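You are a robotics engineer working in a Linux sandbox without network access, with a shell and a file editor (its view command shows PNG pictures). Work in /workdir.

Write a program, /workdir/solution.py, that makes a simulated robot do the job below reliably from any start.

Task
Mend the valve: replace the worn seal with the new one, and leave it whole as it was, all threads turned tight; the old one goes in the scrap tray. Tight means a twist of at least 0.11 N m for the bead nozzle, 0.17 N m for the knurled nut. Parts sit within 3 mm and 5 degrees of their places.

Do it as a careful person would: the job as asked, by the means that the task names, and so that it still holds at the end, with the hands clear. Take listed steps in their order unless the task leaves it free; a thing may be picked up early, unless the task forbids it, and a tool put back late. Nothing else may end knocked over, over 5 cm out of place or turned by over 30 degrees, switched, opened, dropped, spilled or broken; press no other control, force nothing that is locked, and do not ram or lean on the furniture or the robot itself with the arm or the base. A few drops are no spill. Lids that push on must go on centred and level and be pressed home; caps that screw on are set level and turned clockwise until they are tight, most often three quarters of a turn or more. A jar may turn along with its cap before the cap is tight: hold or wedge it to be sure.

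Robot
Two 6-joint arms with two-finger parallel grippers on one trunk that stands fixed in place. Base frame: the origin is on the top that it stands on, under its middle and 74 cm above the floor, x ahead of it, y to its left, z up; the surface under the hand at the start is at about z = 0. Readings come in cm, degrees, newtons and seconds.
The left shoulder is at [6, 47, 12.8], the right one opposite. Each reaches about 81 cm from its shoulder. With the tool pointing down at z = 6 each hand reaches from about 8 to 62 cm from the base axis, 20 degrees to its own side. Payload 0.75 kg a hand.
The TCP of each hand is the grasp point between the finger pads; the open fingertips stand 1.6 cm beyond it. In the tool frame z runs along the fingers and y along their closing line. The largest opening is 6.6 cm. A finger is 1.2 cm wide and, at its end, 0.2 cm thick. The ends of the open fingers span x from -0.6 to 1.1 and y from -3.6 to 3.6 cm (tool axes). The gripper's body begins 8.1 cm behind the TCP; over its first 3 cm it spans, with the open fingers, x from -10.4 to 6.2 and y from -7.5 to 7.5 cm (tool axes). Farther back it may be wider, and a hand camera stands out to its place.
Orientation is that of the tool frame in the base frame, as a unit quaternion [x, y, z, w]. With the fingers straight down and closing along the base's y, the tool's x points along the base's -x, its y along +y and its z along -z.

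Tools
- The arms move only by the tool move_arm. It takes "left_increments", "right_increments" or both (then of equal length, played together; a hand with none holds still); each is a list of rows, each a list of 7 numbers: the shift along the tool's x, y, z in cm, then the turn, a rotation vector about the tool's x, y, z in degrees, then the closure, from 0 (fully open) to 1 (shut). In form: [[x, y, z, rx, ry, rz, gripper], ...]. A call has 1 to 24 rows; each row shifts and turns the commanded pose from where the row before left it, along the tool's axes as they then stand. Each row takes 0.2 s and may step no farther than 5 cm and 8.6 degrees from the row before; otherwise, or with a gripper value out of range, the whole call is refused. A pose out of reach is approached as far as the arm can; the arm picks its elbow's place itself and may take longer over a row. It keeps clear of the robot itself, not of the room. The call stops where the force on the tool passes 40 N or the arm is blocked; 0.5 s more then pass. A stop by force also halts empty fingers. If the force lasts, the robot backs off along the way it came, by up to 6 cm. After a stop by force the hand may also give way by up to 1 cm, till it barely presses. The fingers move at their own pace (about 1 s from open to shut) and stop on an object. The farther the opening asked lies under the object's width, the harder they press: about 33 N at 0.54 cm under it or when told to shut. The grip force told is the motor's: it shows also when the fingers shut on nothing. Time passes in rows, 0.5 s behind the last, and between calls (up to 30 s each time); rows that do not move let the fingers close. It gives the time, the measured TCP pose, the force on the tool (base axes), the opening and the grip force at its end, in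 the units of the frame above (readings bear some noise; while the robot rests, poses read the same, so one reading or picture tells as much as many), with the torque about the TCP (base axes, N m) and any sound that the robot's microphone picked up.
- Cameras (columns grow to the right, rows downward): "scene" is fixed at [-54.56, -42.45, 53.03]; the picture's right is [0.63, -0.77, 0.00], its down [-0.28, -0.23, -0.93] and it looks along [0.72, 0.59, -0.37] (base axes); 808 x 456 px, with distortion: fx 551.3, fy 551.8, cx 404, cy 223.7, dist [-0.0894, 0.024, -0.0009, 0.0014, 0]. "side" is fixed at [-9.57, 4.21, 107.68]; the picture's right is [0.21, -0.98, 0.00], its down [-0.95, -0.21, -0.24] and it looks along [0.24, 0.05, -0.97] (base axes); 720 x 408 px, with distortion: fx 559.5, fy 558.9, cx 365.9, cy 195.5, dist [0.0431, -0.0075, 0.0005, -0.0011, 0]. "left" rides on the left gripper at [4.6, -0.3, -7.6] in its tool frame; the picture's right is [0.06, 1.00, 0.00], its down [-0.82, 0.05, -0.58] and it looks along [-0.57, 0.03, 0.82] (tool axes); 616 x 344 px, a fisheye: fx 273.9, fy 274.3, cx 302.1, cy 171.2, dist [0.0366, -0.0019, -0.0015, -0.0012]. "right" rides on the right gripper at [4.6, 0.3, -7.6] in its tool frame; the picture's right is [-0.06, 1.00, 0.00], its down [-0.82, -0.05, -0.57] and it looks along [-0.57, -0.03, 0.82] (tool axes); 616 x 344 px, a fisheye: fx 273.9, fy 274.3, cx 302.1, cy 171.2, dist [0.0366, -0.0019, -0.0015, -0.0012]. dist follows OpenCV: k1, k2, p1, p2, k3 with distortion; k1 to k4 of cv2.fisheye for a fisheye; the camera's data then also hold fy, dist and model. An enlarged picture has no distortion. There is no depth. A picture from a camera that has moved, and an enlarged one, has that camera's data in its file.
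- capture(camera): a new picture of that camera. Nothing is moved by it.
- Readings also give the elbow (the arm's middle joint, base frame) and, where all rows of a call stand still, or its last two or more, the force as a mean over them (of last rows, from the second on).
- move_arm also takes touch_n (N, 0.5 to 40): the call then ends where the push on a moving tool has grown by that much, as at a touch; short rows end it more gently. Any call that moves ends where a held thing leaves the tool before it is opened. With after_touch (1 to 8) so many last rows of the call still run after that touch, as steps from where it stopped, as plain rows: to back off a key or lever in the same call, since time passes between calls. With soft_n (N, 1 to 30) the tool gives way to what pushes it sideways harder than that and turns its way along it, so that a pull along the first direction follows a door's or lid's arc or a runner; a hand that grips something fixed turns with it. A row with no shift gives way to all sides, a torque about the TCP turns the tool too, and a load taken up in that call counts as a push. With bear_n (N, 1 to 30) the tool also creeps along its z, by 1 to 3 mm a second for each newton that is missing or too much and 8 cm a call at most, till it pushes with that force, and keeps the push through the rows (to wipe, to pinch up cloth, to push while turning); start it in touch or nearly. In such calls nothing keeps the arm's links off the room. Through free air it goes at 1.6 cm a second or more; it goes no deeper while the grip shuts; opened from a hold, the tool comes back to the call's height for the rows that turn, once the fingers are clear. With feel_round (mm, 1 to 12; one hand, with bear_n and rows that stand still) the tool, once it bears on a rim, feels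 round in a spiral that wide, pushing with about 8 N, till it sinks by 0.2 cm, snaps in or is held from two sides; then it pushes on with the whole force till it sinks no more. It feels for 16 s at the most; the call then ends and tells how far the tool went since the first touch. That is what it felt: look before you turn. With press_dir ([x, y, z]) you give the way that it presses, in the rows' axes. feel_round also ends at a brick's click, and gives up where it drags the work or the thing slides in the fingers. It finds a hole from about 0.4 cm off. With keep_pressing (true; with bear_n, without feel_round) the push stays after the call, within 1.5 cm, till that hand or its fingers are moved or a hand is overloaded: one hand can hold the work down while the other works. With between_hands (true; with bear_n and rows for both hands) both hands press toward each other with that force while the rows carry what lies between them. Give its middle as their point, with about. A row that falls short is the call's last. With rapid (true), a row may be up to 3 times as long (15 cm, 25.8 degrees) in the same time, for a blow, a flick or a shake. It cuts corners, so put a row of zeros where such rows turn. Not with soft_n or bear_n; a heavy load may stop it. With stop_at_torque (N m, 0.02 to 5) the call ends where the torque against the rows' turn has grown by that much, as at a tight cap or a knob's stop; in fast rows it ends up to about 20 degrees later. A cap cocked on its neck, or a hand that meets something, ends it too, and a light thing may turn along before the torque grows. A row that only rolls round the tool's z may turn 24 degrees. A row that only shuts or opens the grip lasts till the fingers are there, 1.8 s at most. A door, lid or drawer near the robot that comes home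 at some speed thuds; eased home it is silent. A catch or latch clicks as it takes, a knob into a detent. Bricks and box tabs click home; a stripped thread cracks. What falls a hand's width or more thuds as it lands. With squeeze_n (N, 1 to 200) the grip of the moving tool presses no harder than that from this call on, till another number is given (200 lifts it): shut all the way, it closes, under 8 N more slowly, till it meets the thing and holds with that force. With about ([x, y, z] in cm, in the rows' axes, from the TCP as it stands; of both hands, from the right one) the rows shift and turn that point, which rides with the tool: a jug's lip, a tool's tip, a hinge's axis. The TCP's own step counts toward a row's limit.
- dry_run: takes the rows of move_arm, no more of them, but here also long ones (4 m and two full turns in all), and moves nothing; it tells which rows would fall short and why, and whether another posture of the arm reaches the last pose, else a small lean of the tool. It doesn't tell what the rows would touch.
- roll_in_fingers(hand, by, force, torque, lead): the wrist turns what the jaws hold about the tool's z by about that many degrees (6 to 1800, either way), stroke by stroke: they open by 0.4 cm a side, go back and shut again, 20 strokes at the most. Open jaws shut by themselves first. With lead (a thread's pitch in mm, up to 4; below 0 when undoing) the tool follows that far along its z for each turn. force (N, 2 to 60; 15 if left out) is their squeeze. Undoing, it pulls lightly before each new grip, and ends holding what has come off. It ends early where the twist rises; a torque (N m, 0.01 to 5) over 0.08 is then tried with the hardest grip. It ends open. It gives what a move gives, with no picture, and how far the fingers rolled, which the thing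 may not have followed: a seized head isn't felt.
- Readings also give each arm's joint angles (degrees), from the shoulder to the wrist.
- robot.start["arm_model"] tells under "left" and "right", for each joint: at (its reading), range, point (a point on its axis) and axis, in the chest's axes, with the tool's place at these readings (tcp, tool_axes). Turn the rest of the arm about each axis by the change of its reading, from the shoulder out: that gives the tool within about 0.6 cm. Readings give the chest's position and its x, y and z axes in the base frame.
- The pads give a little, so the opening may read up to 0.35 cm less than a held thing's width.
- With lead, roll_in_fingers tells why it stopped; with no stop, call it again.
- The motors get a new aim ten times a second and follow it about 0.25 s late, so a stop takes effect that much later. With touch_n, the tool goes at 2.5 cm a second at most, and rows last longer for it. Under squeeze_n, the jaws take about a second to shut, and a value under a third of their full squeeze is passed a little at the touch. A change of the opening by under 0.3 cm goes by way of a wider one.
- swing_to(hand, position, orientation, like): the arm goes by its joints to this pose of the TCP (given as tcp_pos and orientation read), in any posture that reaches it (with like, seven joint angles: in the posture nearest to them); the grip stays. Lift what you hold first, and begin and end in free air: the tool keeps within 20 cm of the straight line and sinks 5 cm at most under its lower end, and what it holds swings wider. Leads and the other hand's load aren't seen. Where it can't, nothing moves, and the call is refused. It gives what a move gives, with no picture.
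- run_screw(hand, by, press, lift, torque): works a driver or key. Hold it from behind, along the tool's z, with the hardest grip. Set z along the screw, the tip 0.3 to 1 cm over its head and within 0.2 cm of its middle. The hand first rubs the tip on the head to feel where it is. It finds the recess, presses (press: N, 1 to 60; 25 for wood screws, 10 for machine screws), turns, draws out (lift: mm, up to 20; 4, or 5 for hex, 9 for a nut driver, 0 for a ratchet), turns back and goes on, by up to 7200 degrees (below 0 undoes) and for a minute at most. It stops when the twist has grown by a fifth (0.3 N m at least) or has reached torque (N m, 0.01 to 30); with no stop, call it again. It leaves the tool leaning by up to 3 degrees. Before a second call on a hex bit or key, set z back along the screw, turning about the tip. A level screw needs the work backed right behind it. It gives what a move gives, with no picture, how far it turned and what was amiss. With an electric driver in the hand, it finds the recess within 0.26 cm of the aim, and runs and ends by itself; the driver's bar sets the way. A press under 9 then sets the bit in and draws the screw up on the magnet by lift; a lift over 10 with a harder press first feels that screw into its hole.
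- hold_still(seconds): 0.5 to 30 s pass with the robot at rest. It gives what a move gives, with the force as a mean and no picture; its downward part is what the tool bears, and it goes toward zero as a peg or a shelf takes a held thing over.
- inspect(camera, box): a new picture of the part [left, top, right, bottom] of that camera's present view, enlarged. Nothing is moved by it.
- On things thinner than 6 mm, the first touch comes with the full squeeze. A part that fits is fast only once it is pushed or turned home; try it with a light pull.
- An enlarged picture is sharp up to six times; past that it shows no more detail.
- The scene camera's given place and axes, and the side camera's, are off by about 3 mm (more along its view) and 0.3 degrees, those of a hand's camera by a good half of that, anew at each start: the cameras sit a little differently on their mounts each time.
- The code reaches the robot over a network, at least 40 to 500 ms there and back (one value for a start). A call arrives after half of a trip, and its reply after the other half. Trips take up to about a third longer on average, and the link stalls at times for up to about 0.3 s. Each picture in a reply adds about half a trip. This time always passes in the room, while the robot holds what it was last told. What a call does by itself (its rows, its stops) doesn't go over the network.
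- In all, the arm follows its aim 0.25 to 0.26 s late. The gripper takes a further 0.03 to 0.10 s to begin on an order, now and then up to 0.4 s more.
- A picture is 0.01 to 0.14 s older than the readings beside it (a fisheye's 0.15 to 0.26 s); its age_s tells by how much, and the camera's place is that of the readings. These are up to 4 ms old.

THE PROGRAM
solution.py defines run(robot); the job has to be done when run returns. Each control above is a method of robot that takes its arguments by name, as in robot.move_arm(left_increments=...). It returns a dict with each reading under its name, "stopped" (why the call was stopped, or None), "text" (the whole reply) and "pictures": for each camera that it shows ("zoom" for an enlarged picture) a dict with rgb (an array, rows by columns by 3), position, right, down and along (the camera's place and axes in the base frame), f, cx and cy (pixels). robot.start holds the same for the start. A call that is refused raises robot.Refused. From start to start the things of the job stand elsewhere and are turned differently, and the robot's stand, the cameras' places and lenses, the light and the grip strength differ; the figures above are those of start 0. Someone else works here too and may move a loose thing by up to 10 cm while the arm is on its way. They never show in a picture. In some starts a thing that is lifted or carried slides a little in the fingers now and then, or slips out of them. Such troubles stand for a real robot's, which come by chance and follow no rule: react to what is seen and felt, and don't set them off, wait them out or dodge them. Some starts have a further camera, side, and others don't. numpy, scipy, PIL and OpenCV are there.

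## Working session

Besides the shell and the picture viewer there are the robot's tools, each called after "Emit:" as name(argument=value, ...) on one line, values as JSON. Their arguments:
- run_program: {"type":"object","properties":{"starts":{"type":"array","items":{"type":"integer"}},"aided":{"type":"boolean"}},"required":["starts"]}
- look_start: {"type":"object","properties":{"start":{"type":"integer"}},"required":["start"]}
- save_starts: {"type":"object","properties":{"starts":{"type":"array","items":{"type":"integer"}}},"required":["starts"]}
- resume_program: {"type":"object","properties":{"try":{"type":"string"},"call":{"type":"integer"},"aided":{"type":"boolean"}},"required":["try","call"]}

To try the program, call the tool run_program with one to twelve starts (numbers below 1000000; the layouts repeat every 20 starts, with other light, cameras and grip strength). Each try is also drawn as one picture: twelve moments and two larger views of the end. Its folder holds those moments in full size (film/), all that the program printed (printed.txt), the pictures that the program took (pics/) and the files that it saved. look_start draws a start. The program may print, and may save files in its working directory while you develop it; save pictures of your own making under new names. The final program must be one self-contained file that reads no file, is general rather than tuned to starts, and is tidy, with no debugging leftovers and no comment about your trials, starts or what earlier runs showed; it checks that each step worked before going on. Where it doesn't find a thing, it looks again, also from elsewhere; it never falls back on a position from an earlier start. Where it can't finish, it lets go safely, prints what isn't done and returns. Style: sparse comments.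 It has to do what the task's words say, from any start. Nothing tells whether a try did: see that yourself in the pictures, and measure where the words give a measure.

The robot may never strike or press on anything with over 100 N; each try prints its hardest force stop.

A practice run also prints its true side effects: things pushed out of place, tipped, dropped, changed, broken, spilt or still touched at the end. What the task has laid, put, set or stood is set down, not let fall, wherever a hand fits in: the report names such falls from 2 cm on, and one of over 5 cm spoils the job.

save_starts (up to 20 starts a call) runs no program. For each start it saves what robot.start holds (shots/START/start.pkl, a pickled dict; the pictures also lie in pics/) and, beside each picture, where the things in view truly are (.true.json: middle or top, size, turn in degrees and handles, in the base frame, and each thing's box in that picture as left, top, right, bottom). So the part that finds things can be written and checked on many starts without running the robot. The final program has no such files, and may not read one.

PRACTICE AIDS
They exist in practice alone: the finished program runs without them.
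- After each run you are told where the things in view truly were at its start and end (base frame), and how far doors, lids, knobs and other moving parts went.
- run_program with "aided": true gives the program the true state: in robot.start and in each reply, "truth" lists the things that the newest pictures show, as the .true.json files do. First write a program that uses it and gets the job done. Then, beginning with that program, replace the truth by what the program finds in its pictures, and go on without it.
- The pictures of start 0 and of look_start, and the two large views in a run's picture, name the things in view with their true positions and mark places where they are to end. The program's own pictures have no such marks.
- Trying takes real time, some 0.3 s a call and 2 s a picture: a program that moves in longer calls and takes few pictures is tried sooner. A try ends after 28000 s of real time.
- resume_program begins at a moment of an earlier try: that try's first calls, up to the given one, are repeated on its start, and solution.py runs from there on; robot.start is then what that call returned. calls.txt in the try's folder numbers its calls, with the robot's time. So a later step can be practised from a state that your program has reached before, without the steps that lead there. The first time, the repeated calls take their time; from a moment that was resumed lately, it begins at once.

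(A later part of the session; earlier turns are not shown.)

```bash
cd /workdir && ls && cat src/a_geo.py && cat src/b_vis.py
```

```text
arm0.py
cal9.pkl
exp.py
lib0.py
mont.py
pics
runs
shots
solution.py
src
start0
t1.py
t2.py
t3.py
t4.py
t5.py
t6.py
t7.py
t8.py
t9.py
tl.py
tools_list.py
truth20.pkl
v
vis0.py
"""Replace the worn seal of the valve. Lengths in cm, angles in degrees.

Things are placed in the valve's frame: origin on the table under the needle,
y along the two studs, x away from the robot.
"""
import itertools

import cv2
import numpy as np
from scipy.optimize import least_squares
from scipy.spatial.transform import Rotation


# ---------------------------------------------------------------- poses

def pose(x=0., y=0., z=0., rx=0., ry=0., rz=0.):
    T = np.eye(4)
    T[:3, :3] = cv2.Rodrigues(np.radians([rx, ry, rz]).astype(float))[0]
    T[:3, 3] = x, y, z
    return T


def vector(T):
    return np.r_[T[:3, 3], Rotation.from_matrix(T[:3, :3]).as_rotvec(degrees=True)]


def inv(T):
    U = np.eye(4)
    U[:3, :3] = T[:3, :3].T
    U[:3, 3] = -U[:3, :3] @ T[:3, 3]
    return U


def apply(T, P):
    return np.asarray(P, float) @ T[:3, :3].T + T[:3, 3]


def nudged(T, e):
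    """T shifted by e[:3] and turned in place by e[3:], along the outer axes."""
    U = pose(*e)
    U[:3, :3] = U[:3, :3] @ T[:3, :3]
    U[:3, 3] += T[:3, 3]
    return U


def offset(A, B):
    """The nudge that takes B to A."""
    turn = Rotation.from_matrix(A[:3, :3] @ B[:3, :3].T).as_rotvec(degrees=True)
    return np.r_[A[:3, 3] - B[:3, 3], turn]


def down(x, y, z, yaw, lean=0.):
    """Tool pointing down, or leaning so that it points away from its camera."""
    return pose(x, y, z, rz=yaw) @ pose(ry=180 - lean)


def heading(T):
    return np.degrees(np.arctan2(-T[0, 1], T[1, 1]))


def angle(a, b):
    return np.degrees(np.arccos(np.clip(np.dot(a, b), -1, 1)))


def grid(*axes):
    return np.array(list(itertools.product(*axes)), float)


def spread(reach, step):
    n = int(round(reach / step))
    return np.array(sorted(np.arange(-n, n + 1) * step, key=abs))


# ---------------------------------------------------------------- shapes

def line(a, b, step):
    d = np.subtract(b, a)
    length = np.linalg.norm(d) + 1e-9
    n = max(1, int(round(length / step)))
    return np.c_[a + np.outer((np.arange(n) + .5) / n, d), np.tile(d / length, (n, 1))]


def circle(x, y, z, r, step):
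    a = np.linspace(0, 2 * np.pi, max(16, int(2 * np.pi * r / step)), endpoint=False)
    return np.c_[x + r * np.cos(a), y + r * np.sin(a), z + 0 * a, -np.sin(a), np.cos(a), 0 * a]


class Block:
    """Solid between two rectangles (x0, x1, y0, y1) at the heights z0 and z1."""

    def __init__(self, z0, z1, first, second=None):
        C = self.corners = np.array([(r[i], r[j], z) for r, z in ((first, z0), (second or first, z1))
                                     for i, j in ((0, 2), (1, 2), (1, 3), (0, 3))], float)
        faces = np.array([(0, 1, 2), (4, 5, 6), (0, 1, 4), (1, 2, 5), (2, 3, 6), (3, 0, 7)])
        A = C[faces[:, 0]]
        N = np.cross(C[faces[:, 1]] - A, C[faces[:, 2]] - A)
        N *= (np.sign(((A - C.mean(0)) * N).sum(1)) / np.linalg.norm(N, axis=1))[:, None]
        self.normals, self.levels = N, (N * A).sum(1)

    def gap(self, P):
        return (P @ self.normals.T - self.levels).max(1)

    def span(self, eye, rays):
        rate = rays @ self.normals.T + 1e-12
        t = (self.levels - self.normals @ eye) / rate
        return np.where(rate < 0, t, -np.inf).max(1), np.where(rate > 0, t, np.inf).min(1)

    def edges(self, eye, step):
        C = self.corners
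        return np.vstack([line(C[a], C[b], step) for i in range(4)
                          for a, b in ((i, (i + 1) % 4), (i + 4, (i + 1) % 4 + 4), (i, i + 4))])


class Cone:
    """Solid of revolution with the radius r0 at z0 and r1 at z1."""

    def __init__(self, z0, z1, r0, r1=None, x=0., y=0.):
        self.z0, self.z1, self.r0, self.r1, self.x, self.y = z0, z1, r0, r1 or r0, x, y
        self.slope = (self.r1 - r0) / (z1 - z0)
        self.corners = self.rims(np.inf)[:, :3]

    def rims(self, step):
        return np.vstack([circle(self.x, self.y, z, r, step)
                          for z, r in ((self.z0, self.r0), (self.z1, self.r1))])

    def aside(self, P):
        return np.hypot(P[:, 0] - self.x, P[:, 1] - self.y) - self.r0 - self.slope * (P[:, 2] - self.z0)

    def gap(self, P):
        return np.maximum(self.aside(P), np.maximum(self.z0 - P[:, 2], P[:, 2] - self.z1))

    def span(self, eye, rays):
        o, r = eye[:2] - (self.x, self.y), self.r0 + self.slope * (eye[2] - self.z0)
        rise = rays[:, 2] + 1e-12
        widen = self.slope * rise
        a = (rays[:, :2] ** 2).sum(1) - widen ** 2 + 1e-12
        b = rays[:, :2] @ o - r * widen
        square = b * b - a * (o @ o - r * r)
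        root = np.sqrt(np.maximum(square, 0))
        ends = (self.z0 - eye[2]) / rise, (self.z1 - eye[2]) / rise
        enter = np.where((a > 0) | (widen > 0), (-b - root) / a, -np.inf)
        leave = np.where((a > 0) | (widen < 0), (-b + root) / a, np.inf)
        enter = np.where(square > 0, np.maximum(enter, np.minimum(*ends)), np.inf)
        return enter, np.minimum(leave, np.maximum(*ends))

    def edges(self, eye, step):
        found = [self.rims(step)]
        o = eye[:2] - (self.x, self.y)
        c = (self.r0 + self.slope * (eye[2] - self.z0)) / (np.linalg.norm(o) + 1e-9)
        if abs(c) < 1:
            for a in np.arctan2(o[1], o[0]) + np.array([-1, 1]) * np.arccos(c):
                found.append(line(*[np.array([self.x + r * np.cos(a), self.y + r * np.sin(a), z])
                                    for z, r in ((self.z0, self.r0), (self.z1, self.r1))], step))
        return np.vstack(found)


class Shape:
    """Solids with holes through them; the extras take room but give no edges to fit."""

    def __init__(self, solids, holes=(), extras=()):
        self.sharp, self.holes, self.solids = solids, holes, [*solids, *extras]
        self.corners = np.vstack([s.corners for s in self.solids])
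        self.points = np.vstack([self.corners] + [s.edges(np.array([0, 0, 99.]), 1.)[:, :3] for s in self.solids])

    def gap(self, P):
        return np.min([s.gap(P) for s in self.solids], axis=0)

    def edges(self, eye, step):
        return np.vstack([s.edges(eye, step) for s in self.sharp] + [h.rims(step) for h in self.holes])

    def hides(self, eye, P):
        far = np.linalg.norm(P - eye, axis=1)
        rays = (P - eye) / far[:, None]
        hidden = np.zeros(len(P), bool)
        for solid in self.solids:
            enter, leave = solid.span(eye, rays)
            i = np.flatnonzero((enter < leave - .02) & (enter > 0) & (enter < far - .04))
            for hole in self.holes:
                ends = [eye + rays[i] * t[i, None] for t in (enter, np.minimum(leave, far))]
                i = i[np.maximum(hole.aside(ends[0]), hole.aside(ends[1])) > .01]
            hidden[i] = True
        return hidden


def rect(a, b):
    return -a, a, -b, b


STUD = 4.6
STAND = Shape(
    [Block(0, .82, rect(4.96, 8.47)), Cone(.82, 5.66, 2.73), Block(5.66, 7, rect(2.87, 5.76)),
     Cone(7, 10.6, .25)]
    + [Cone(.82, .92, .68, x=x, y=y) for x, y in grid((-3.81, 3.81), (-7.31, 7.31))]
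    + [c for y in (-STUD, STUD) for c in (Cone(7, 13.15, .3, y=y), Cone(13.15, 13.3, .3, .19, y=y))],
    extras=[Block(1.8, 4.8, (-4.3, -2.6, -.6, .6)), Cone(10.6, 11, .25, .05)])
SEAL = Shape([Cone(0, .6, 1.3), Cone(.6, 2, 1.)], [Cone(0, 2, .3)])
SEAT = Shape([Cone(0, 2.25, 1.), Cone(2.25, 2.4, 1., .87)], [Cone(0, 2.4, .3)])
NUT = Shape([Cone(0, .75, .72), Cone(.75, 2, 1.2)], [Cone(0, 2, .32)])
HOUSING = Shape([Block(0, 3.2, rect(1.98, 5.8))],
                [Cone(0, 3.2, 1.1)] + [Cone(0, 3.2, .42, y=y) for y in (-STUD, STUD)],
                [Block(1., 2.6, (-3.6, -1.98, -3.7, -2.1))])
PLATE = Shape([Block(0, 1.8, rect(1.98, 5.8)), Cone(1.8, 3.3, 1.04), Cone(3.6, 6.8, .75, .33)],
              [Cone(0, 1.8, .42, y=y) for y in (-STUD, STUD)], [Cone(3.3, 3.6, 1.04, .75)])
TRAY = Shape([Block(0, .4, rect(5, 6.5))]
             + [Block(.4, 2.5, r) for r in ((-5, -4.6, -6.5, 6.5), (4.6, 5, -6.5, 6.5),
                                            (-4.6, 4.6, -6.5, -6.1), (-4.6, 4.6, 6.1, 6.5))])
LEAFLET = Shape([Block(0, 26.5, (0, 19.3, -21, 21), (19.1, 19.3, -21, 21))])


def fingers(width):
    w = width / 2
    return Shape([Block(-6, 1.6, (-2.6, 2.5, w + .5, w + 4.3), (-.25, .85, w, w + .25)),
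                  Block(-6, 1.6, (-2.6, 2.5, -w - 4.3, -w - .5), (-.25, .85, -w - .25, -w))])


# ---------------------------------------------------------------- pictures

def ramp(x, zero, one):
    return np.clip((x - zero) / (one - zero), 0, 1)


# Colours by log red/green, log blue/green and log brightness, each less the table's.
TINTS = {
    'table': lambda r, b, l: ramp(np.hypot(r, b), .11, .06),
    'blue': lambda r, b, l: ramp(b - r, .15, .4),
    'red': lambda r, b, l: ramp(r, .45, .7),
    'green': lambda r, b, l: ramp(-r - b, .5, .9),
    'teal': lambda r, b, l: ramp(np.hypot(r - .02, b + .13), .1, .05),
    'paper': lambda r, b, l: ramp(l, .15, .35) * ramp(r - b, 0, .08),
    'steel': lambda r, b, l: ramp(r - b, .1, .2) * ramp(r - b, .5, .42) * ramp(l, -.9, -.6),
    'black': lambda r, b, l: ramp(r - b, .1, .2) * ramp(r - b, .5, .42) * ramp(l, .2, 0),
    'brown': lambda r, b, l: ramp(r, .17, .23) * ramp(r, .6, .5) * ramp(r + b, -.17, -.11) * ramp(b, -.15, -.2),
    'brass': lambda r, b, l: ramp(r, .08, .15) * ramp(r + b, -.06, -.14),
}


def camera_pose(picture):
    T = pose(*picture['position'])
    T[:3, :3] = Rotation.from_matrix(np.array([picture[k] for k in ('right', 'down', 'along')]).T).as_matrix()
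    return T


class View:
    """A picture with its camera's pose, and the (shape, pose) pairs that hide a part of it."""

    def __init__(self, picture, camera, screens=()):
        self.camera, self.screens = camera, list(screens)
        self.f, self.centre = picture['f'], np.array([picture['cx'], picture['cy']])
        rgb = picture['rgb'].astype(np.float32)
        if picture.get('dist') is not None:
            K = np.array([[self.f, 0, self.centre[0]], [0, self.f, self.centre[1]], [0, 0, 1]])
            rgb = cv2.undistort(rgb, K, np.array(picture['dist'], float))
        self.size = np.array(rgb.shape[1::-1])
        r, g, b = np.moveaxis(np.log(cv2.GaussianBlur(rgb, (0, 0), 1.) + 4), 2, 0)
        self.colour = np.dstack([r - g, b - g, g])
        self.grey = cv2.GaussianBlur(np.sqrt(rgb + 8), (0, 0), .8)
        self.table, self.ridges = None, None

    def project(self, P):
        Q = apply(inv(self.camera), P)
        return Q[..., :2] / np.maximum(Q[..., 2:], .05) * self.f + self.centre

    def onto(self, uv, z):
        ray = self.camera[:3, :3] @ np.r_[(uv - self.centre) / self.f, 1]
        return self.camera[:3, 3] + ray * (z - self.camera[2, 3]) / min(ray[2], -.05)

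    def inside(self, uv):
        return ((uv > 3) & (uv < self.size - 4)).all(-1)

    def read(self, image, P):
        uv = self.project(P)
        u, v = np.moveaxis(np.clip(np.round(uv), 0, self.size - 1).astype(int), -1, 0)
        return image[v, u], self.inside(uv)

    def open_to(self, P, others=()):
        free = self.inside(self.project(P))
        for shape, T in [*self.screens, *others]:
            U = inv(T)
            free[free] = ~shape.hides(apply(U, self.camera[:3, 3]), apply(U, P[free]))
        return free

    def sample_table(self, P, known=None):
        """Take the table's colour from the points P, most of which lie bare."""
        colours = self.read(self.colour, P[self.open_to(P)])[0]
        if known is None:
            blueness = colours[:, 1] - colours[:, 0]
            self.table = np.median(colours[blueness >= np.median(blueness)], 0)
        else:
            alike = colours[np.linalg.norm(colours[:, :2] - known[:2], axis=1) < .08]
            self.table = np.median(alike, 0) if len(alike) > 10 else known

    def tint(self, name):
        return TINTS[name](*np.moveaxis(self.colour - self.table, 2, 0)).astype(np.float32)

    def mask(self, things, grow=0):
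        image = np.zeros(self.size[::-1], np.uint8)
        for shape, T in things:
            for solid in shape.solids:
                P = apply(T, np.vstack([solid.corners, solid.edges(np.array([0, 0, 99.]), 2.)[:, :3]]))
                P = P[apply(inv(self.camera), P)[:, 2] > .5]
                if len(P) > 2:
                    cv2.fillConvexPoly(image, cv2.convexHull(np.round(self.project(P)).astype(np.int32)), 1)
        return cv2.dilate(image, np.ones((2 * grow + 1,) * 2, np.uint8)) > 0

    def outline(self, shape, T, others=()):
        """The visible points of a shape's edges, with their directions, in its own frame."""
        eye = apply(inv(T), self.camera[:3, 3])
        E = shape.edges(eye, np.clip(7 * np.linalg.norm(eye - shape.corners.mean(0)) / self.f, .12, 1.))
        return E[self.open_to(apply(T, E[:, :3]), [(shape, T), *others])]

    def seek(self, shape, poses, others=()):
        """Which of these nearby poses puts the shape's edges on the picture's, and how well."""
        if self.ridges is None:
            gx, gy = (cv2.Sobel(self.grey, cv2.CV_32F, *d) / 8 for d in ((1, 0), (0, 1)))
            full = np.sqrt((gx ** 2 + gy ** 2).sum(2))
            self.ridges = np.array([cv2.GaussianBlur(
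                (np.linalg.norm(gx * np.cos(a) + gy * np.sin(a), axis=2) / (full + 1e-3)) ** 8 * full / (full + .3),
                (0, 0), 2.) for a in np.arange(8) * np.pi / 8])
        E = self.outline(shape, poses[0], others)
        if len(E) < 10:
            return poses[0], 0.
        scores = []
        for some in np.array_split(np.array(poses), len(poses) // 500 + 1):
            uv, ahead = (self.project(P @ some[:, :3, :3].transpose(0, 2, 1) + some[:, None, :3, 3])
                         for P in (E[:, :3], E[:, :3] + .01 * E[:, 3:]))
            d = ahead - uv
            way = np.round(np.arctan2(d[..., 0], -d[..., 1]) * 8 / np.pi).astype(int) % 8
            u, v = np.moveaxis(np.clip(np.round(uv), 0, self.size - 1).astype(int), -1, 0)
            scores.append((self.ridges[way, v, u] * self.inside(uv)).mean(1))
        scores = np.concatenate(scores)
        return poses[scores.argmax()], scores.max()

    def snap(self, uv, normals, width):
        """How far the nearest edge lies along each normal, and how sure that is."""
        d = np.arange(-np.ceil(2.5 * width + 2), 2.5 * width + 3, .5)
        X = uv[:, None] + normals[:, None] * d[:, None]
        along = normals[:, None, ::-1] * (-1, 1)
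        shade = sum(cv2.remap(self.grey, (X + k * along).astype(np.float32), None, cv2.INTER_LINEAR,
                              borderMode=cv2.BORDER_REPLICATE) for k in (-1.5, 0, 1.5)) / 3
        G = np.linalg.norm(shade[:, 2:] - shade[:, :-2], axis=2)
        before, here, after = G[:, :-2], G[:, 1:-1], G[:, 2:]
        peak = (here > before) & (here >= after) & (here > .12)
        d = d[2:-2] + peak * .25 * (before - after) / np.minimum(before - 2 * here + after, -1e-6)
        weight = peak * here / (here + .5) * np.exp(-.5 * (d / width) ** 2)
        total = weight.sum(1)
        return (weight * d).sum(1) / (total + 1e-9), total / (total + .15)

    def fit(self, shape, T, pivot, play, others=(), prior=None, widths=(4, 3, 2, 1.5, 1, 1)):
        """Refine a pose by the edges. play: how far it may be off the prior, about the pivot's axes."""
        prior = T if prior is None else prior
        moved = lambda x: pivot @ pose(*x) @ inv(pivot) @ prior
        x, stiff = vector(inv(pivot) @ T @ inv(prior) @ pivot), 1 / np.square(play)
        sure = np.zeros(1)
        for width in widths:
            E = self.outline(shape, moved(x), others)
            if len(E) < 10:
                return moved(x), 0.
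            for _ in range(2):
                at = lambda y, ahead=0.: self.project(apply(moved(y), E[:, :3] + ahead * E[:, 3:]))
                uv = at(x)
                normals = (at(x, .01) - uv)[:, ::-1] * (-1, 1)
                normals /= np.linalg.norm(normals, axis=1)[:, None] + 1e-12
                miss, sure = self.snap(uv, normals, width)
                J = np.array([((at(x + d) - uv) * normals).sum(1) / 1e-3 for d in np.eye(6) * 1e-3])
                W = J * sure / (1 + width ** 2)
                x = x + np.linalg.solve(W @ J.T + np.diag(stiff), W @ miss - stiff * x)
        return moved(x), sure.mean()

    def share(self, tint, shape, T, others=()):
        """The share of a shape's visible outline that has its colour."""
        area = self.mask([(shape, T)]) & ~self.mask([*self.screens, *others])
        return self.tint(tint)[area].mean() if area.sum() > 30 else 0.
```

```bash
cd /workdir && cat tl.py && cat arm0.py && cat vis0.py && cat exp.py
```

```text
import sys,pickle
exec(open('src/a_geo.py').read()+open('src/b_vis.py').read())
np.set_printoptions(suppress=True,linewidth=220,precision=2)
def views(run):
    L=pickle.load(open(f'runs/{run}/log.pkl','rb'));off,mount,X,seen=pickle.load(open(f'runs/{run}/cal.pkl','rb'));X=X@mount
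    out=[]
    for r,p,C,tr in L:
        tool=C@inv(X);v=View(p,C,[(fingers(r['right_gripper_width']),tool)]);v.tool=tool;v.r=r;v.rgb=p['rgb'];v.truth=tr
        v.table=np.array([-.15,.175,4.85]);v.sample_table(grid(range(-30,30,2),range(-30,30,2),[0]),v.table);out.append(v)
    return out
def draw(v,shape,T,others=(),im=None,k=1,col=(255,255,0)):
    if im is None: im=cv2.resize((255*(v.rgb/255.)**.7).astype(np.uint8),None,fx=k,fy=k,interpolation=cv2.INTER_CUBIC)
    E=v.outline(shape,T,others)
    for u,w in ((v.project(apply(T,E[:,:3]))+.5)*k-.5).round().astype(int): im[max(w-1,0):w+1,max(u-1,0):u+1]=col
    return im
def sheet(ims,cols,f='v/a.png'):
    ims=list(ims)
    while len(ims)%cols: ims.append(0*ims[0])
    cv2.imwrite(f,np.vstack([np.hstack(ims[i:i+cols]) for i in range(0,len(ims),cols)])[...,::-1])
from scipy.optimize import least_squares
import pickle
np.set_printoptions(suppress=True,linewidth=200,precision=2)
def down(yaw,pitch=0):
    return Rot.from_euler('z',yaw,degrees=True).as_matrix()@Rot.from_euler('y',-pitch,degrees=True).as_matrix()@np.diag([-1.,1,-1])
def err(A,B): return np.r_[A[:3,3]-B[:3,3],Rot.from_matrix(A[:3,:3]@B[:3,:3].T).as_rotvec(degrees=True)]
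def shift(T,e): return T_(Rot.from_rotvec(e[3:],degrees=True).as_matrix()@T[:3,:3],T[:3,3]+e[:3])
STAND=[('box',-4.96,4.96,-8.47,8.47,0,.82),('cone',0,0,.82,5.66,2.73,2.73),('box',-2.87,2.87,-5.76,5.76,5.66,7)]+[('ring',a*3.81,b*7.31,.92,.68) for a in(-1,1) for b in(-1,1)]
HOUSING=[('box',-1.98,1.98,-5.8,5.8,7,10.2)]
PLATE=[('box',-1.98,1.98,-5.8,5.8,10.2,12),('cone',0,0,12,13.5,1.04,1.04),('cone',0,0,13.8,17,.75,.33)]
def NUT(y): return [('cone',0,y,12,12.75,.72,.72),('cone',0,y,12.75,14,1.19,1.19),('ring',0,y,14,.32)]
WHOLE=STAND+HOUSING+PLATE+NUT(4.6)+NUT(-4.6)
IDX=[0,1,3,4,5,6]
class Arm:
    def __init__(s,robot,h,V):
        s.robot,s.h,s.V=robot,h,V;r=s.r=robot.start
        M=r['arm_model'][h];c=np.array([0,0,12.8])
        s.at=np.array(M['at'])[IDX];s.pt=np.array(M['point'])[IDX]+c;s.ax=np.array(M['axis'])[IDX]
        s.ax/=np.linalg.norm(s.ax,axis=1)[:,None]
        s.T0=T_(Rot.from_matrix(np.array(M['tool_axes']).T).as_matrix(),np.array(M['tcp'])+c)
        s.off=np.zeros(6);s.mount=np.eye(4);s.seen=[];s.cmd=s.read();s.g=1-r[h+'_gripper_width']/6.6;s.g=min(1,max(0,s.g))
        s.X=None;s.log=[]
    def fk(s,q,jac=False):
        T=np.eye(4);A=[];P=[]
        for a,p,d in zip(s.ax,s.pt,q-s.at):
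            A.append(T[:3,:3]@a);P.append(app(T,p))
            R=cv2.Rodrigues(a*np.radians(d))[0];T=T@T_(R,p-R@p)
        T=T@s.T0
        if jac: return T,np.c_[np.cross(A,T[:3,3]-np.array(P))*np.pi/180,A].T
        return T
    def ik(s,T,q=None):
        q=s.q() if q is None else q
        for i in range(40):
            F,J=s.fk(q,True);e=err(T,F)
            if abs(e).max()<1e-3: break
            d=np.linalg.solve(J.T@J+1e-4*np.eye(6),J.T@e);q=q+d*min(1,15/abs(d).max())
        return q
    def q(s): return np.array(s.r[s.h+'_joint angles'])[IDX]
    def read(s): return T_(Rot.from_quat(s.r[s.h+'_orientation']).as_matrix(),s.r[s.h+'_tcp_pos'])
    def true(s,T=None): return inv(s.V)@s.fk(s.ik(s.read() if T is None else T)+s.off)
    def toread(s,T): return s.fk(s.ik(s.V@T)-s.off)
    def rows(s,A,B,step=3,ang=8):
        rv=Rot.from_matrix(A[:3,:3].T@B[:3,:3]).as_rotvec(degrees=True);d=B[:3,3]-A[:3,3]
        n=max(1,int(np.ceil(max(np.linalg.norm(d)/step,np.linalg.norm(rv)/ang))))
        return [[float(x) for x in np.r_[(A[:3,:3]@Rot.from_rotvec(rv*i/n,degrees=True).as_matrix()).T@d/n,rv/n,s.g]] for i in range(n)]
    def send(s,rows,**k):
        while rows:
            s.r=s.robot.move_arm(**{s.h+'_increments':rows[:24]},**k)
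            for w in rows[:24]: s.cmd=s.cmd@T_(Rot.from_rotvec(w[3:6],degrees=True).as_matrix(),w[:3]);s.g=w[6]
            rows=rows[24:]
            if s.r['stopped']: print('  stopped:',s.r['stopped'][:90]);s.cmd=s.read()
            if s.r['stopped'] and ('blocked' in s.r['stopped'] or 'limit' in s.r['stopped']): s.say('ABORT');s.zoom('scene',s.true()[:3,3],6);s.pic();save(s);raise SystemExit
            if s.r['stopped']: break
        return s.r
    def to(s,B,step=3,**k):
        return s.send(s.rows(s.cmd,B,step),**k)
    def go(s,pos,R,tol=None,step=3,n=8,**k):
        T=T_(R,pos);B=s.toread(T)
        s.to(shift(B,np.array([0,0,.4,0,0,0])),step,**k)
        if tol: s.settle(T,tol,n)
    def settle(s,T,tol,n=8):
        B=s.toread(T)
        for i in range(n):
            e=err(B,s.read())
            assert abs(e).max()<6,e
            if np.linalg.norm(e[:2])<tol and abs(e[2])<2*tol and np.linalg.norm(e[3:])<.8: break
            s.to(shift(s.cmd,e*.8))
        print('  settle',i,err(s.true(),T))
    def by(s,d,step=3,**k): return s.to(shift(s.cmd,np.r_[d,0,0,0]),step,**k)
    def grip(s,w,**k):
        s.g=float(np.clip(1-w/6.6,0,1));return s.send([[0]*6+[s.g]],**k)
    def pic(s,box=(150,10,450,200)):
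        s.r={**s.r,**s.robot.hold_still(seconds=.5)}
        c=s.robot.inspect(camera=s.h,box=list(box));p=c['pictures']['zoom'];s.truth=c.get('truth')
        if s.X is None: s.X=inv(s.read())@camT(p)
        s.log.append(({k:v for k,v in s.r.items() if k!='pictures'},p,s.true(camT(p)@inv(s.X))@s.X@s.mount,s.truth))
        return p
    def look(s,model,first=False,box=(150,10,450,200)):
        p=s.pic(box);Tr=camT(p)@inv(s.X);C0=s.true(Tr)@s.X@s.mount
        C,w=fit(p,model,coarse(p,model,C0) if first else C0,sigs=(6,4,3,2,1.5,1))
        print('  look',round(w,2),err(C@inv(s.X@s.mount),C0@inv(s.X@s.mount)))
        s.seen.append((s.ik(Tr),C));s.calib();return C
    def calib(s):
        def res(x):
            Xi=inv(s.X@twist(np.r_[x[6:9],np.radians(x[9:])]))
            return np.concatenate([err(s.fk(q+x[:6]),s.V@C@Xi)*[20,20,20,6,6,6] for q,C in s.seen]+[x[:6]/3,x[6:]/.15])
        x=least_squares(res,np.r_[s.off,np.zeros(6)]).x
        s.off=x[:6];s.mount=twist(np.r_[x[6:9],np.radians(x[9:])])
    def say(s,tag=''):
        r=s.r;h=s.h;T=s.true()
        print(tag,'t',r['clock'],'pos',T[:3,3],'tilt',np.degrees(T[:2,2]),'yaw',round(np.degrees(np.arctan2(-T[1,0],-T[0,0])),1),'F',r[h+'_force'],'M',r[h+'_wrist_torque'],'w',r[h+'_gripper_width'],r[h+'_grip_force'],'|',' / '.join(l for l in r['text'].split('\n') if not l.startswith(('left_','right_','chest','clock','stopped in','right joints','left joints'))))
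    def tell(s,cam='scene',names=None):
        c=s.robot.capture(camera=cam)
        print('  truth',[(t['name'],tuple((np.array(t['centre'])-s.V[:3,3]).round(1).tolist()),t['yaw'],t['tilt']) for t in c.get('truth',[]) if 'centre' in t and t['name'] not in('leaflet','scrap tray') and (not names or any(n in t['name'] for n in names))])
        return c
    def zoom(s,cam,pt,size=9):
        p=s.cams[cam];u,v=proj(p,camT(p),app(s.V,[pt]))[0];k=size*p['f']/np.linalg.norm(p['position']-app(s.V,pt))
        return s.robot.inspect(camera=cam,box=[int(u-k*1.7),int(v-k),int(u+k*1.7),int(v+k)])
def setup(robot,h,V,model):
    a=Arm(robot,h,T_(p=V));a.cams={c:robot.capture(camera=c)['pictures'][c] for c in('scene','side')}
    return a
def calibrate(a,model):
    for i,(pos,yaw) in enumerate([([-3,0,26],0),([0,-3,23],90),([2,-2,23],140),([0,-3,23],60)]):
        a.go(pos,down(yaw));a.look(model,i==0)
    print(a.off,a.mount[:3,3])
def save(a): pickle.dump((a.off,a.mount,a.X,a.seen),open('cal.pkl','wb'));pickle.dump(a.log,open('log.pkl','wb'))
def resume(robot,h,V,run):
    a=setup(robot,h,V,None);a.off,a.mount,a.X,a.seen=pickle.load(open(f'/workdir/runs/{run}/cal.pkl','rb'))
    a.cmd=shift(a.read(),np.array([0,0,.4,0,0,0]));return a
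def roll(a,ang,rate=24,**k):
    n=int(np.ceil(abs(ang)/rate))
    return a.send([[0,0,0,0,0,ang/n,a.g]]*n,**k)
def at(a,p,yaw,ex=0): 
    R=down(yaw);return np.array(p,float)-R[:,0]*ex,R
def park(a,xy,z,yaw,w,top=19):
    p=a.true()[:3,3]
    a.go([p[0],p[1],max(top,p[2])],a.true()[:3,:3]);a.go([*xy,top],down(yaw));a.go([*xy,z+1.2],down(yaw),.15);a.say('over table')
    a.by([0,0,-1.6],step=.4,touch_n=5);a.say('on table');a.grip(w);a.by([0,0,4]);a.pic()
def sizes(a):
    c=a.robot.capture(camera='scene')
    for t in c['truth']: print('   ',t)
import numpy as np, cv2
from scipy.spatial.transform import Rotation as Rot

def T_(R=np.eye(3),p=(0,0,0)):
    T=np.eye(4);T[:3,:3]=R;T[:3,3]=p;return T
def inv(T): return T_(T[:3,:3].T,-T[:3,:3].T@T[:3,3])
def app(T,P): return np.asarray(P)@T[:3,:3].T+T[:3,3]
def twist(v): return T_(Rot.from_rotvec(v[3:]).as_matrix(),v[:3])
def camT(p): 
    R=np.array([p['right'],p['down'],p['along']],float).T
    return T_(Rot.from_matrix(R).as_matrix(),p['position'])

def hits(solid,o,D):
    """ray parameter at which rays o + t D enter a solid"""
    with np.errstate(divide='ignore',invalid='ignore'):
        if solid[0]=='box':
            a=(np.array(solid[1:7:2])-o)/D;b=(np.array(solid[2:7:2])-o)/D
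            t0=np.minimum(a,b).max(1);t1=np.maximum(a,b).min(1)
        else:
            _,x,y,z0,z1,r0,r1=solid[:7]
            k=(r1-r0)/(z1-z0);ox,oy,ro=o[0]-x,o[1]-y,r0+k*(o[2]-z0)
            A=D[:,0]**2+D[:,1]**2-(k*D[:,2])**2;B=ox*D[:,0]+oy*D[:,1]-ro*k*D[:,2];C=ox*ox+oy*oy-ro*ro
            s=np.sqrt(B*B-A*C);a=(z0-o[2])/D[:,2];b=(z1-o[2])/D[:,2]
            lo,hi=np.minimum(a,b),np.maximum(a,b)
            u,v=(-B-s)/A,(-B+s)/A
            down=k*D[:,2]>0
            t0=np.where(A>0,np.maximum(lo,u),np.where(down,np.maximum(lo,u),lo))
            t1=np.where(A>0,np.minimum(hi,v),np.where(down,hi,np.minimum(hi,v)))
        return np.where((t0<t1)&(t0>0),t0,np.inf)

def outline(solid,o,step):
    P,T=[],[]
    def seg(a,b):
        a,b=np.array(a,float),np.array(b,float);L=np.linalg.norm(b-a);n=max(1,int(round(L/step)))
        P.append(a+np.outer((np.arange(n)+.5)/n,b-a));T.append(np.tile((b-a)/L,(n,1)))
    def ring(x,y,z,r):
        a=np.arange(0,6.283,min(step/r,.5))
        P.append(np.c_[x+r*np.cos(a),y+r*np.sin(a),z+0*a]);T.append(np.c_[-np.sin(a),np.cos(a),0*a])
    if solid[0]=='box':
        _,x0,x1,y0,y1,z0,z1=solid[:7]
        for z in(z0,z1):
            for x in(x0,x1): seg((x,y0,z),(x,y1,z))
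            for y in(y0,y1): seg((x0,y,z),(x1,y,z))
        for x in(x0,x1):
            for y in(y0,y1): seg((x,y,z0),(x,y,z1))
    elif solid[0]=='ring': ring(*solid[1:5])
    else:
        _,x,y,z0,z1,r0,r1=solid[:7]
        ring(x,y,z0,r0);ring(x,y,z1,r1)
        d=np.hypot(o[0]-x,o[1]-y);c=(r0+(r1-r0)/(z1-z0)*(o[2]-z0))/max(d,1e-6)
        if abs(c)<1:
            for s in(-1,1):
                a=np.arctan2(o[1]-y,o[0]-x)+s*np.arccos(c);u=np.array([np.cos(a),np.sin(a)])
                seg((x+r0*u[0],y+r0*u[1],z0),(x+r1*u[0],y+r1*u[1],z1))
    return np.vstack(P),np.vstack(T)

def samples(model,C,step=.25):
    """C: camera in model frame"""
    o=C[:3,3]
    L=[outline(s,o,step) for s in model]
    P=np.vstack([l[0] for l in L]);T=np.vstack([l[1] for l in L]);I=np.concatenate([[i]*len(l[0]) for i,l in enumerate(L)])
    D=P-o;n=np.linalg.norm(D,axis=1);ok=np.ones(len(P),bool)
    for s in model:
        if s[0]!='ring': ok&=hits(s,o,D/n[:,None])>n-.04
    return P,T,I,ok
def proj(pic,C,P):
    Q=app(inv(C),P);return Q[:,:2]/np.maximum(Q[:,2:],.1)*pic['f']+[pic['cx'],pic['cy']]
def prep(pic):
    g=cv2.GaussianBlur(np.sqrt(pic['rgb'].astype(np.float32)+8),(0,0),.8)
    return g
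def profiles(g,uv,n,R):
    d=np.arange(-R,R+.01,.5)
    X=(uv[:,None]+n[:,None]*d[None,:,None]).astype(np.float32)
    t=np.c_[-n[:,1],n[:,0]].astype(np.float32)
    v=sum(cv2.remap(g,X[...,0]+k*t[:,:1],X[...,1]+k*t[:,1:],cv2.INTER_LINEAR,borderMode=cv2.BORDER_REPLICATE) for k in(-2,0,2))/3
    G=np.linalg.norm(v[:,2:]-v[:,:-2],axis=2)
    return d[1:-1],G
def match(pic,g,C,P,T,sig):
    uv=proj(pic,C,P);t=proj(pic,C,P+.01*T)-uv;t/=np.linalg.norm(t,axis=1)[:,None]+1e-9;n=np.c_[-t[:,1],t[:,0]]
    d,G=profiles(g,uv,n,np.ceil(2.5*sig+2))
    c=G[:,1:-1];pk=(c>G[:,:-2])&(c>=G[:,2:])&(c>.12)
    off=.25*(G[:,:-2]-G[:,2:])/np.minimum(G[:,:-2]-2*c+G[:,2:],-1e-6)
    dd=d[1:-1]+np.where(pk,off,0)
    w=pk*c/(c+.5)*np.exp(-.5*(dd/sig)**2)
    s=w.sum(1)
    h,wd=g.shape[:2];ins=(uv[:,0]>3)&(uv[:,0]<wd-4)&(uv[:,1]>3)&(uv[:,1]<h-4)
    return uv,n,(w*dd).sum(1)/(s+1e-9),ins*s/(s+.15)
def fit(pic,model,C,sigs=(12,8,6,4,3,2,1.5,1,1),mask=None):
    g=prep(pic)
    for sig in sigs:
      for it in range(2):
        P,T,I,ok=samples(model,C);P,T=P[ok],T[ok]
        uv,n,e,w=match(pic,g,C,P,T,sig)
        J=np.stack([((proj(pic,C@twist(np.eye(6)[k]*1e-4),P)-uv)*n).sum(1)/1e-4 for k in range(6)],1)
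        H=J.T@(J*w[:,None])+np.diag([1,1,1,100,100,100])*sig**2*3
        C=C@twist(np.linalg.solve(H,J.T@(w*e)))
    return C,w.mean()
def draw(pic,model,C,k=1,col=(255,255,0),im=None):
    if im is None: im=cv2.resize(pic['rgb'],None,fx=k,fy=k,interpolation=cv2.INTER_CUBIC)
    P,T,I,ok=samples(model,C,.1)
    for u,v in proj(pic,C,P[ok]):
        u,v=int(round((u+.5)*k-.5)),int(round((v+.5)*k-.5))
        if 0<=u<im.shape[1] and 0<=v<im.shape[0]: im[v,u]=col
    return im
def coarse(pic,model,C,R=60):
    g=prep(pic);P,T,I,ok=samples(model,C);P,T=P[ok],T[ok]
    gx=cv2.Sobel(g,cv2.CV_32F,1,0)/8;gy=cv2.Sobel(g,cv2.CV_32F,0,1)/8
    E=[]
    m=np.sqrt((gx**2+gy**2).sum(2))
    for a in np.arange(8)*np.pi/8:
        e=np.linalg.norm(gx*np.cos(a)+gy*np.sin(a),axis=2)
        e=(e/(m+1e-3))**8*m/(m+.3)
        E.append(np.pad(cv2.GaussianBlur(e,(0,0),2.5),R))
    best=(-1,)
    for roll in (-4,-2,0,2,4):
      for dz in (-.6,0,.6):
        C1=C@twist(np.array([0,0,dz,0,0,np.radians(roll)]))
        uv=proj(pic,C1,P);t=proj(pic,C1,P+.01*T)-uv;b=np.round((np.arctan2(t[:,1],t[:,0])+np.pi/2)/(np.pi/8)).astype(int)%8
        S=np.zeros((2*R+1,2*R+1),np.float32)
        for (u,v),k in zip(np.round(uv).astype(int),b):
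            if 0<=u<g.shape[1] and 0<=v<g.shape[0]: S+=E[k][v:v+2*R+1,u:u+2*R+1]
        j=np.unravel_index(S.argmax(),S.shape)
        if S.max()>best[0]: best=(S.max(),C1,j[1]-R,j[0]-R,uv.mean(0))
    _,C1,du,dv,c=best
    ray=lambda u:(lambda r:r/np.linalg.norm(r))(np.r_[(u-[pic['cx'],pic['cy']])/pic['f'],1])
    return C1@twist(np.r_[0,0,0,np.cross(ray(c+[du,dv]),ray(c))])
def where(a,name):
    c=a.robot.capture(camera='side');L=[t for t in c['truth'] if t['name']==name and 'centre' in t]
    if not L: c=a.robot.capture(camera='scene');L=[t for t in c['truth'] if t['name']==name and 'centre' in t]
    return [(np.array(t['centre'])-a.V[:3,3],t['yaw']) for t in L]
def bear(a,f,n=10,**k):
    a.send([[0]*6+[a.g]]*n,bear_n=f,**k);a.say('bear');a.cmd=a.read()
def wig(a,r,dz,yaw=0,n=8,laps=1,**k):
    th=np.arange(n*laps+1)*2*np.pi/n;P=np.c_[r*np.cos(th),r*np.sin(th),np.linspace(0,dz,len(th)),0*th,0*th,yaw*np.sin(2*th)]
    P=np.vstack([0*P[0],P,[0,0,dz,0,0,0]]);a.send([[float(x) for x in d]+[a.g] for d in np.diff(P,axis=0)],**k);a.say('wig')
def sink(a,x,y,z,yaw=90,dz=.4,n=20):
    for i in range(n):
        e=err(T_(down(yaw),[x,y,0]),a.true());e[2]=0;e*=.5;e[2]=-dz
        a.to(shift(a.cmd,e),step=.2,touch_n=6);a.say('down')
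        if a.r['stopped'] or a.true()[2,3]<z or a.r[a.h+'_force'][2]>9: break
def ramp(a,name,n,d,**k):
    for i in range(n):
        a.send([[0,0,0,0,0,d,1]],**k)
        r=a.r;T=a.true();c=a.robot.capture(camera='scene')
        print('yaw %.1f cmd %.1f Mz %.2f w %.2f g %.1f'%(np.degrees(np.arctan2(-T[1,0],-T[0,0])),np.degrees(np.arctan2(-a.true(a.cmd)[1,0],-a.true(a.cmd)[0,0])),r['right_wrist_torque'][2],r['right_gripper_width'],r['right_grip_force']),[(t['yaw'],t['centre'][2]) for t in c['truth'] if t['name']==name and t['centre'][1]<-4],[l for l in r['text'].split('\n') if 'crack' in l or 'sound' in l or 'heard' in l])
def run(robot):
    a=resume(robot,'right',[26,-5,0],'014_start9')
    a.g=1;a.cmd=shift(a.read(),np.array([0,0,-.3,0,0,0]));a.say('start');a.tell(names=['hous'])
    for i in range(5):
        g=a.g;R=lambda *v:[float(x) for x in v]+[g]
        y=2+i
        a.send([R(0,0,0,0,0,y/2)]*2+[R(0,0,0,0,0,-y/2)]*4+[R(0,0,0,0,0,y/2)]*2);a.say('yaw');a.tell(names=['hous'])
        d=.3+.15*i
        a.send([R(0,d/2,0,0,0,0)]*2+[R(0,-d/2,0,0,0,0)]*4+[R(0,d/2,0,0,0,0)]*2);a.say('y');a.tell(names=['hous'])
        a.send([R(d/2,0,0,0,0,0)]*2+[R(-d/2,0,0,0,0,0)]*4+[R(d/2,0,0,0,0,0)]*2);a.say('x');a.tell(names=['hous'])
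        if a.true()[2,3]<13.6: break
    for i in range(3): a.by([0,0,.7],touch_n=10);a.say('up');a.tell(names=['hous'])
    for b in ((60,0,556,250),(0,0,616,344),(200,0,400,120)):
        p=a.pic(b);print(b,p['rgb'].shape,p['f'],p['cx'],p['cy'])
```

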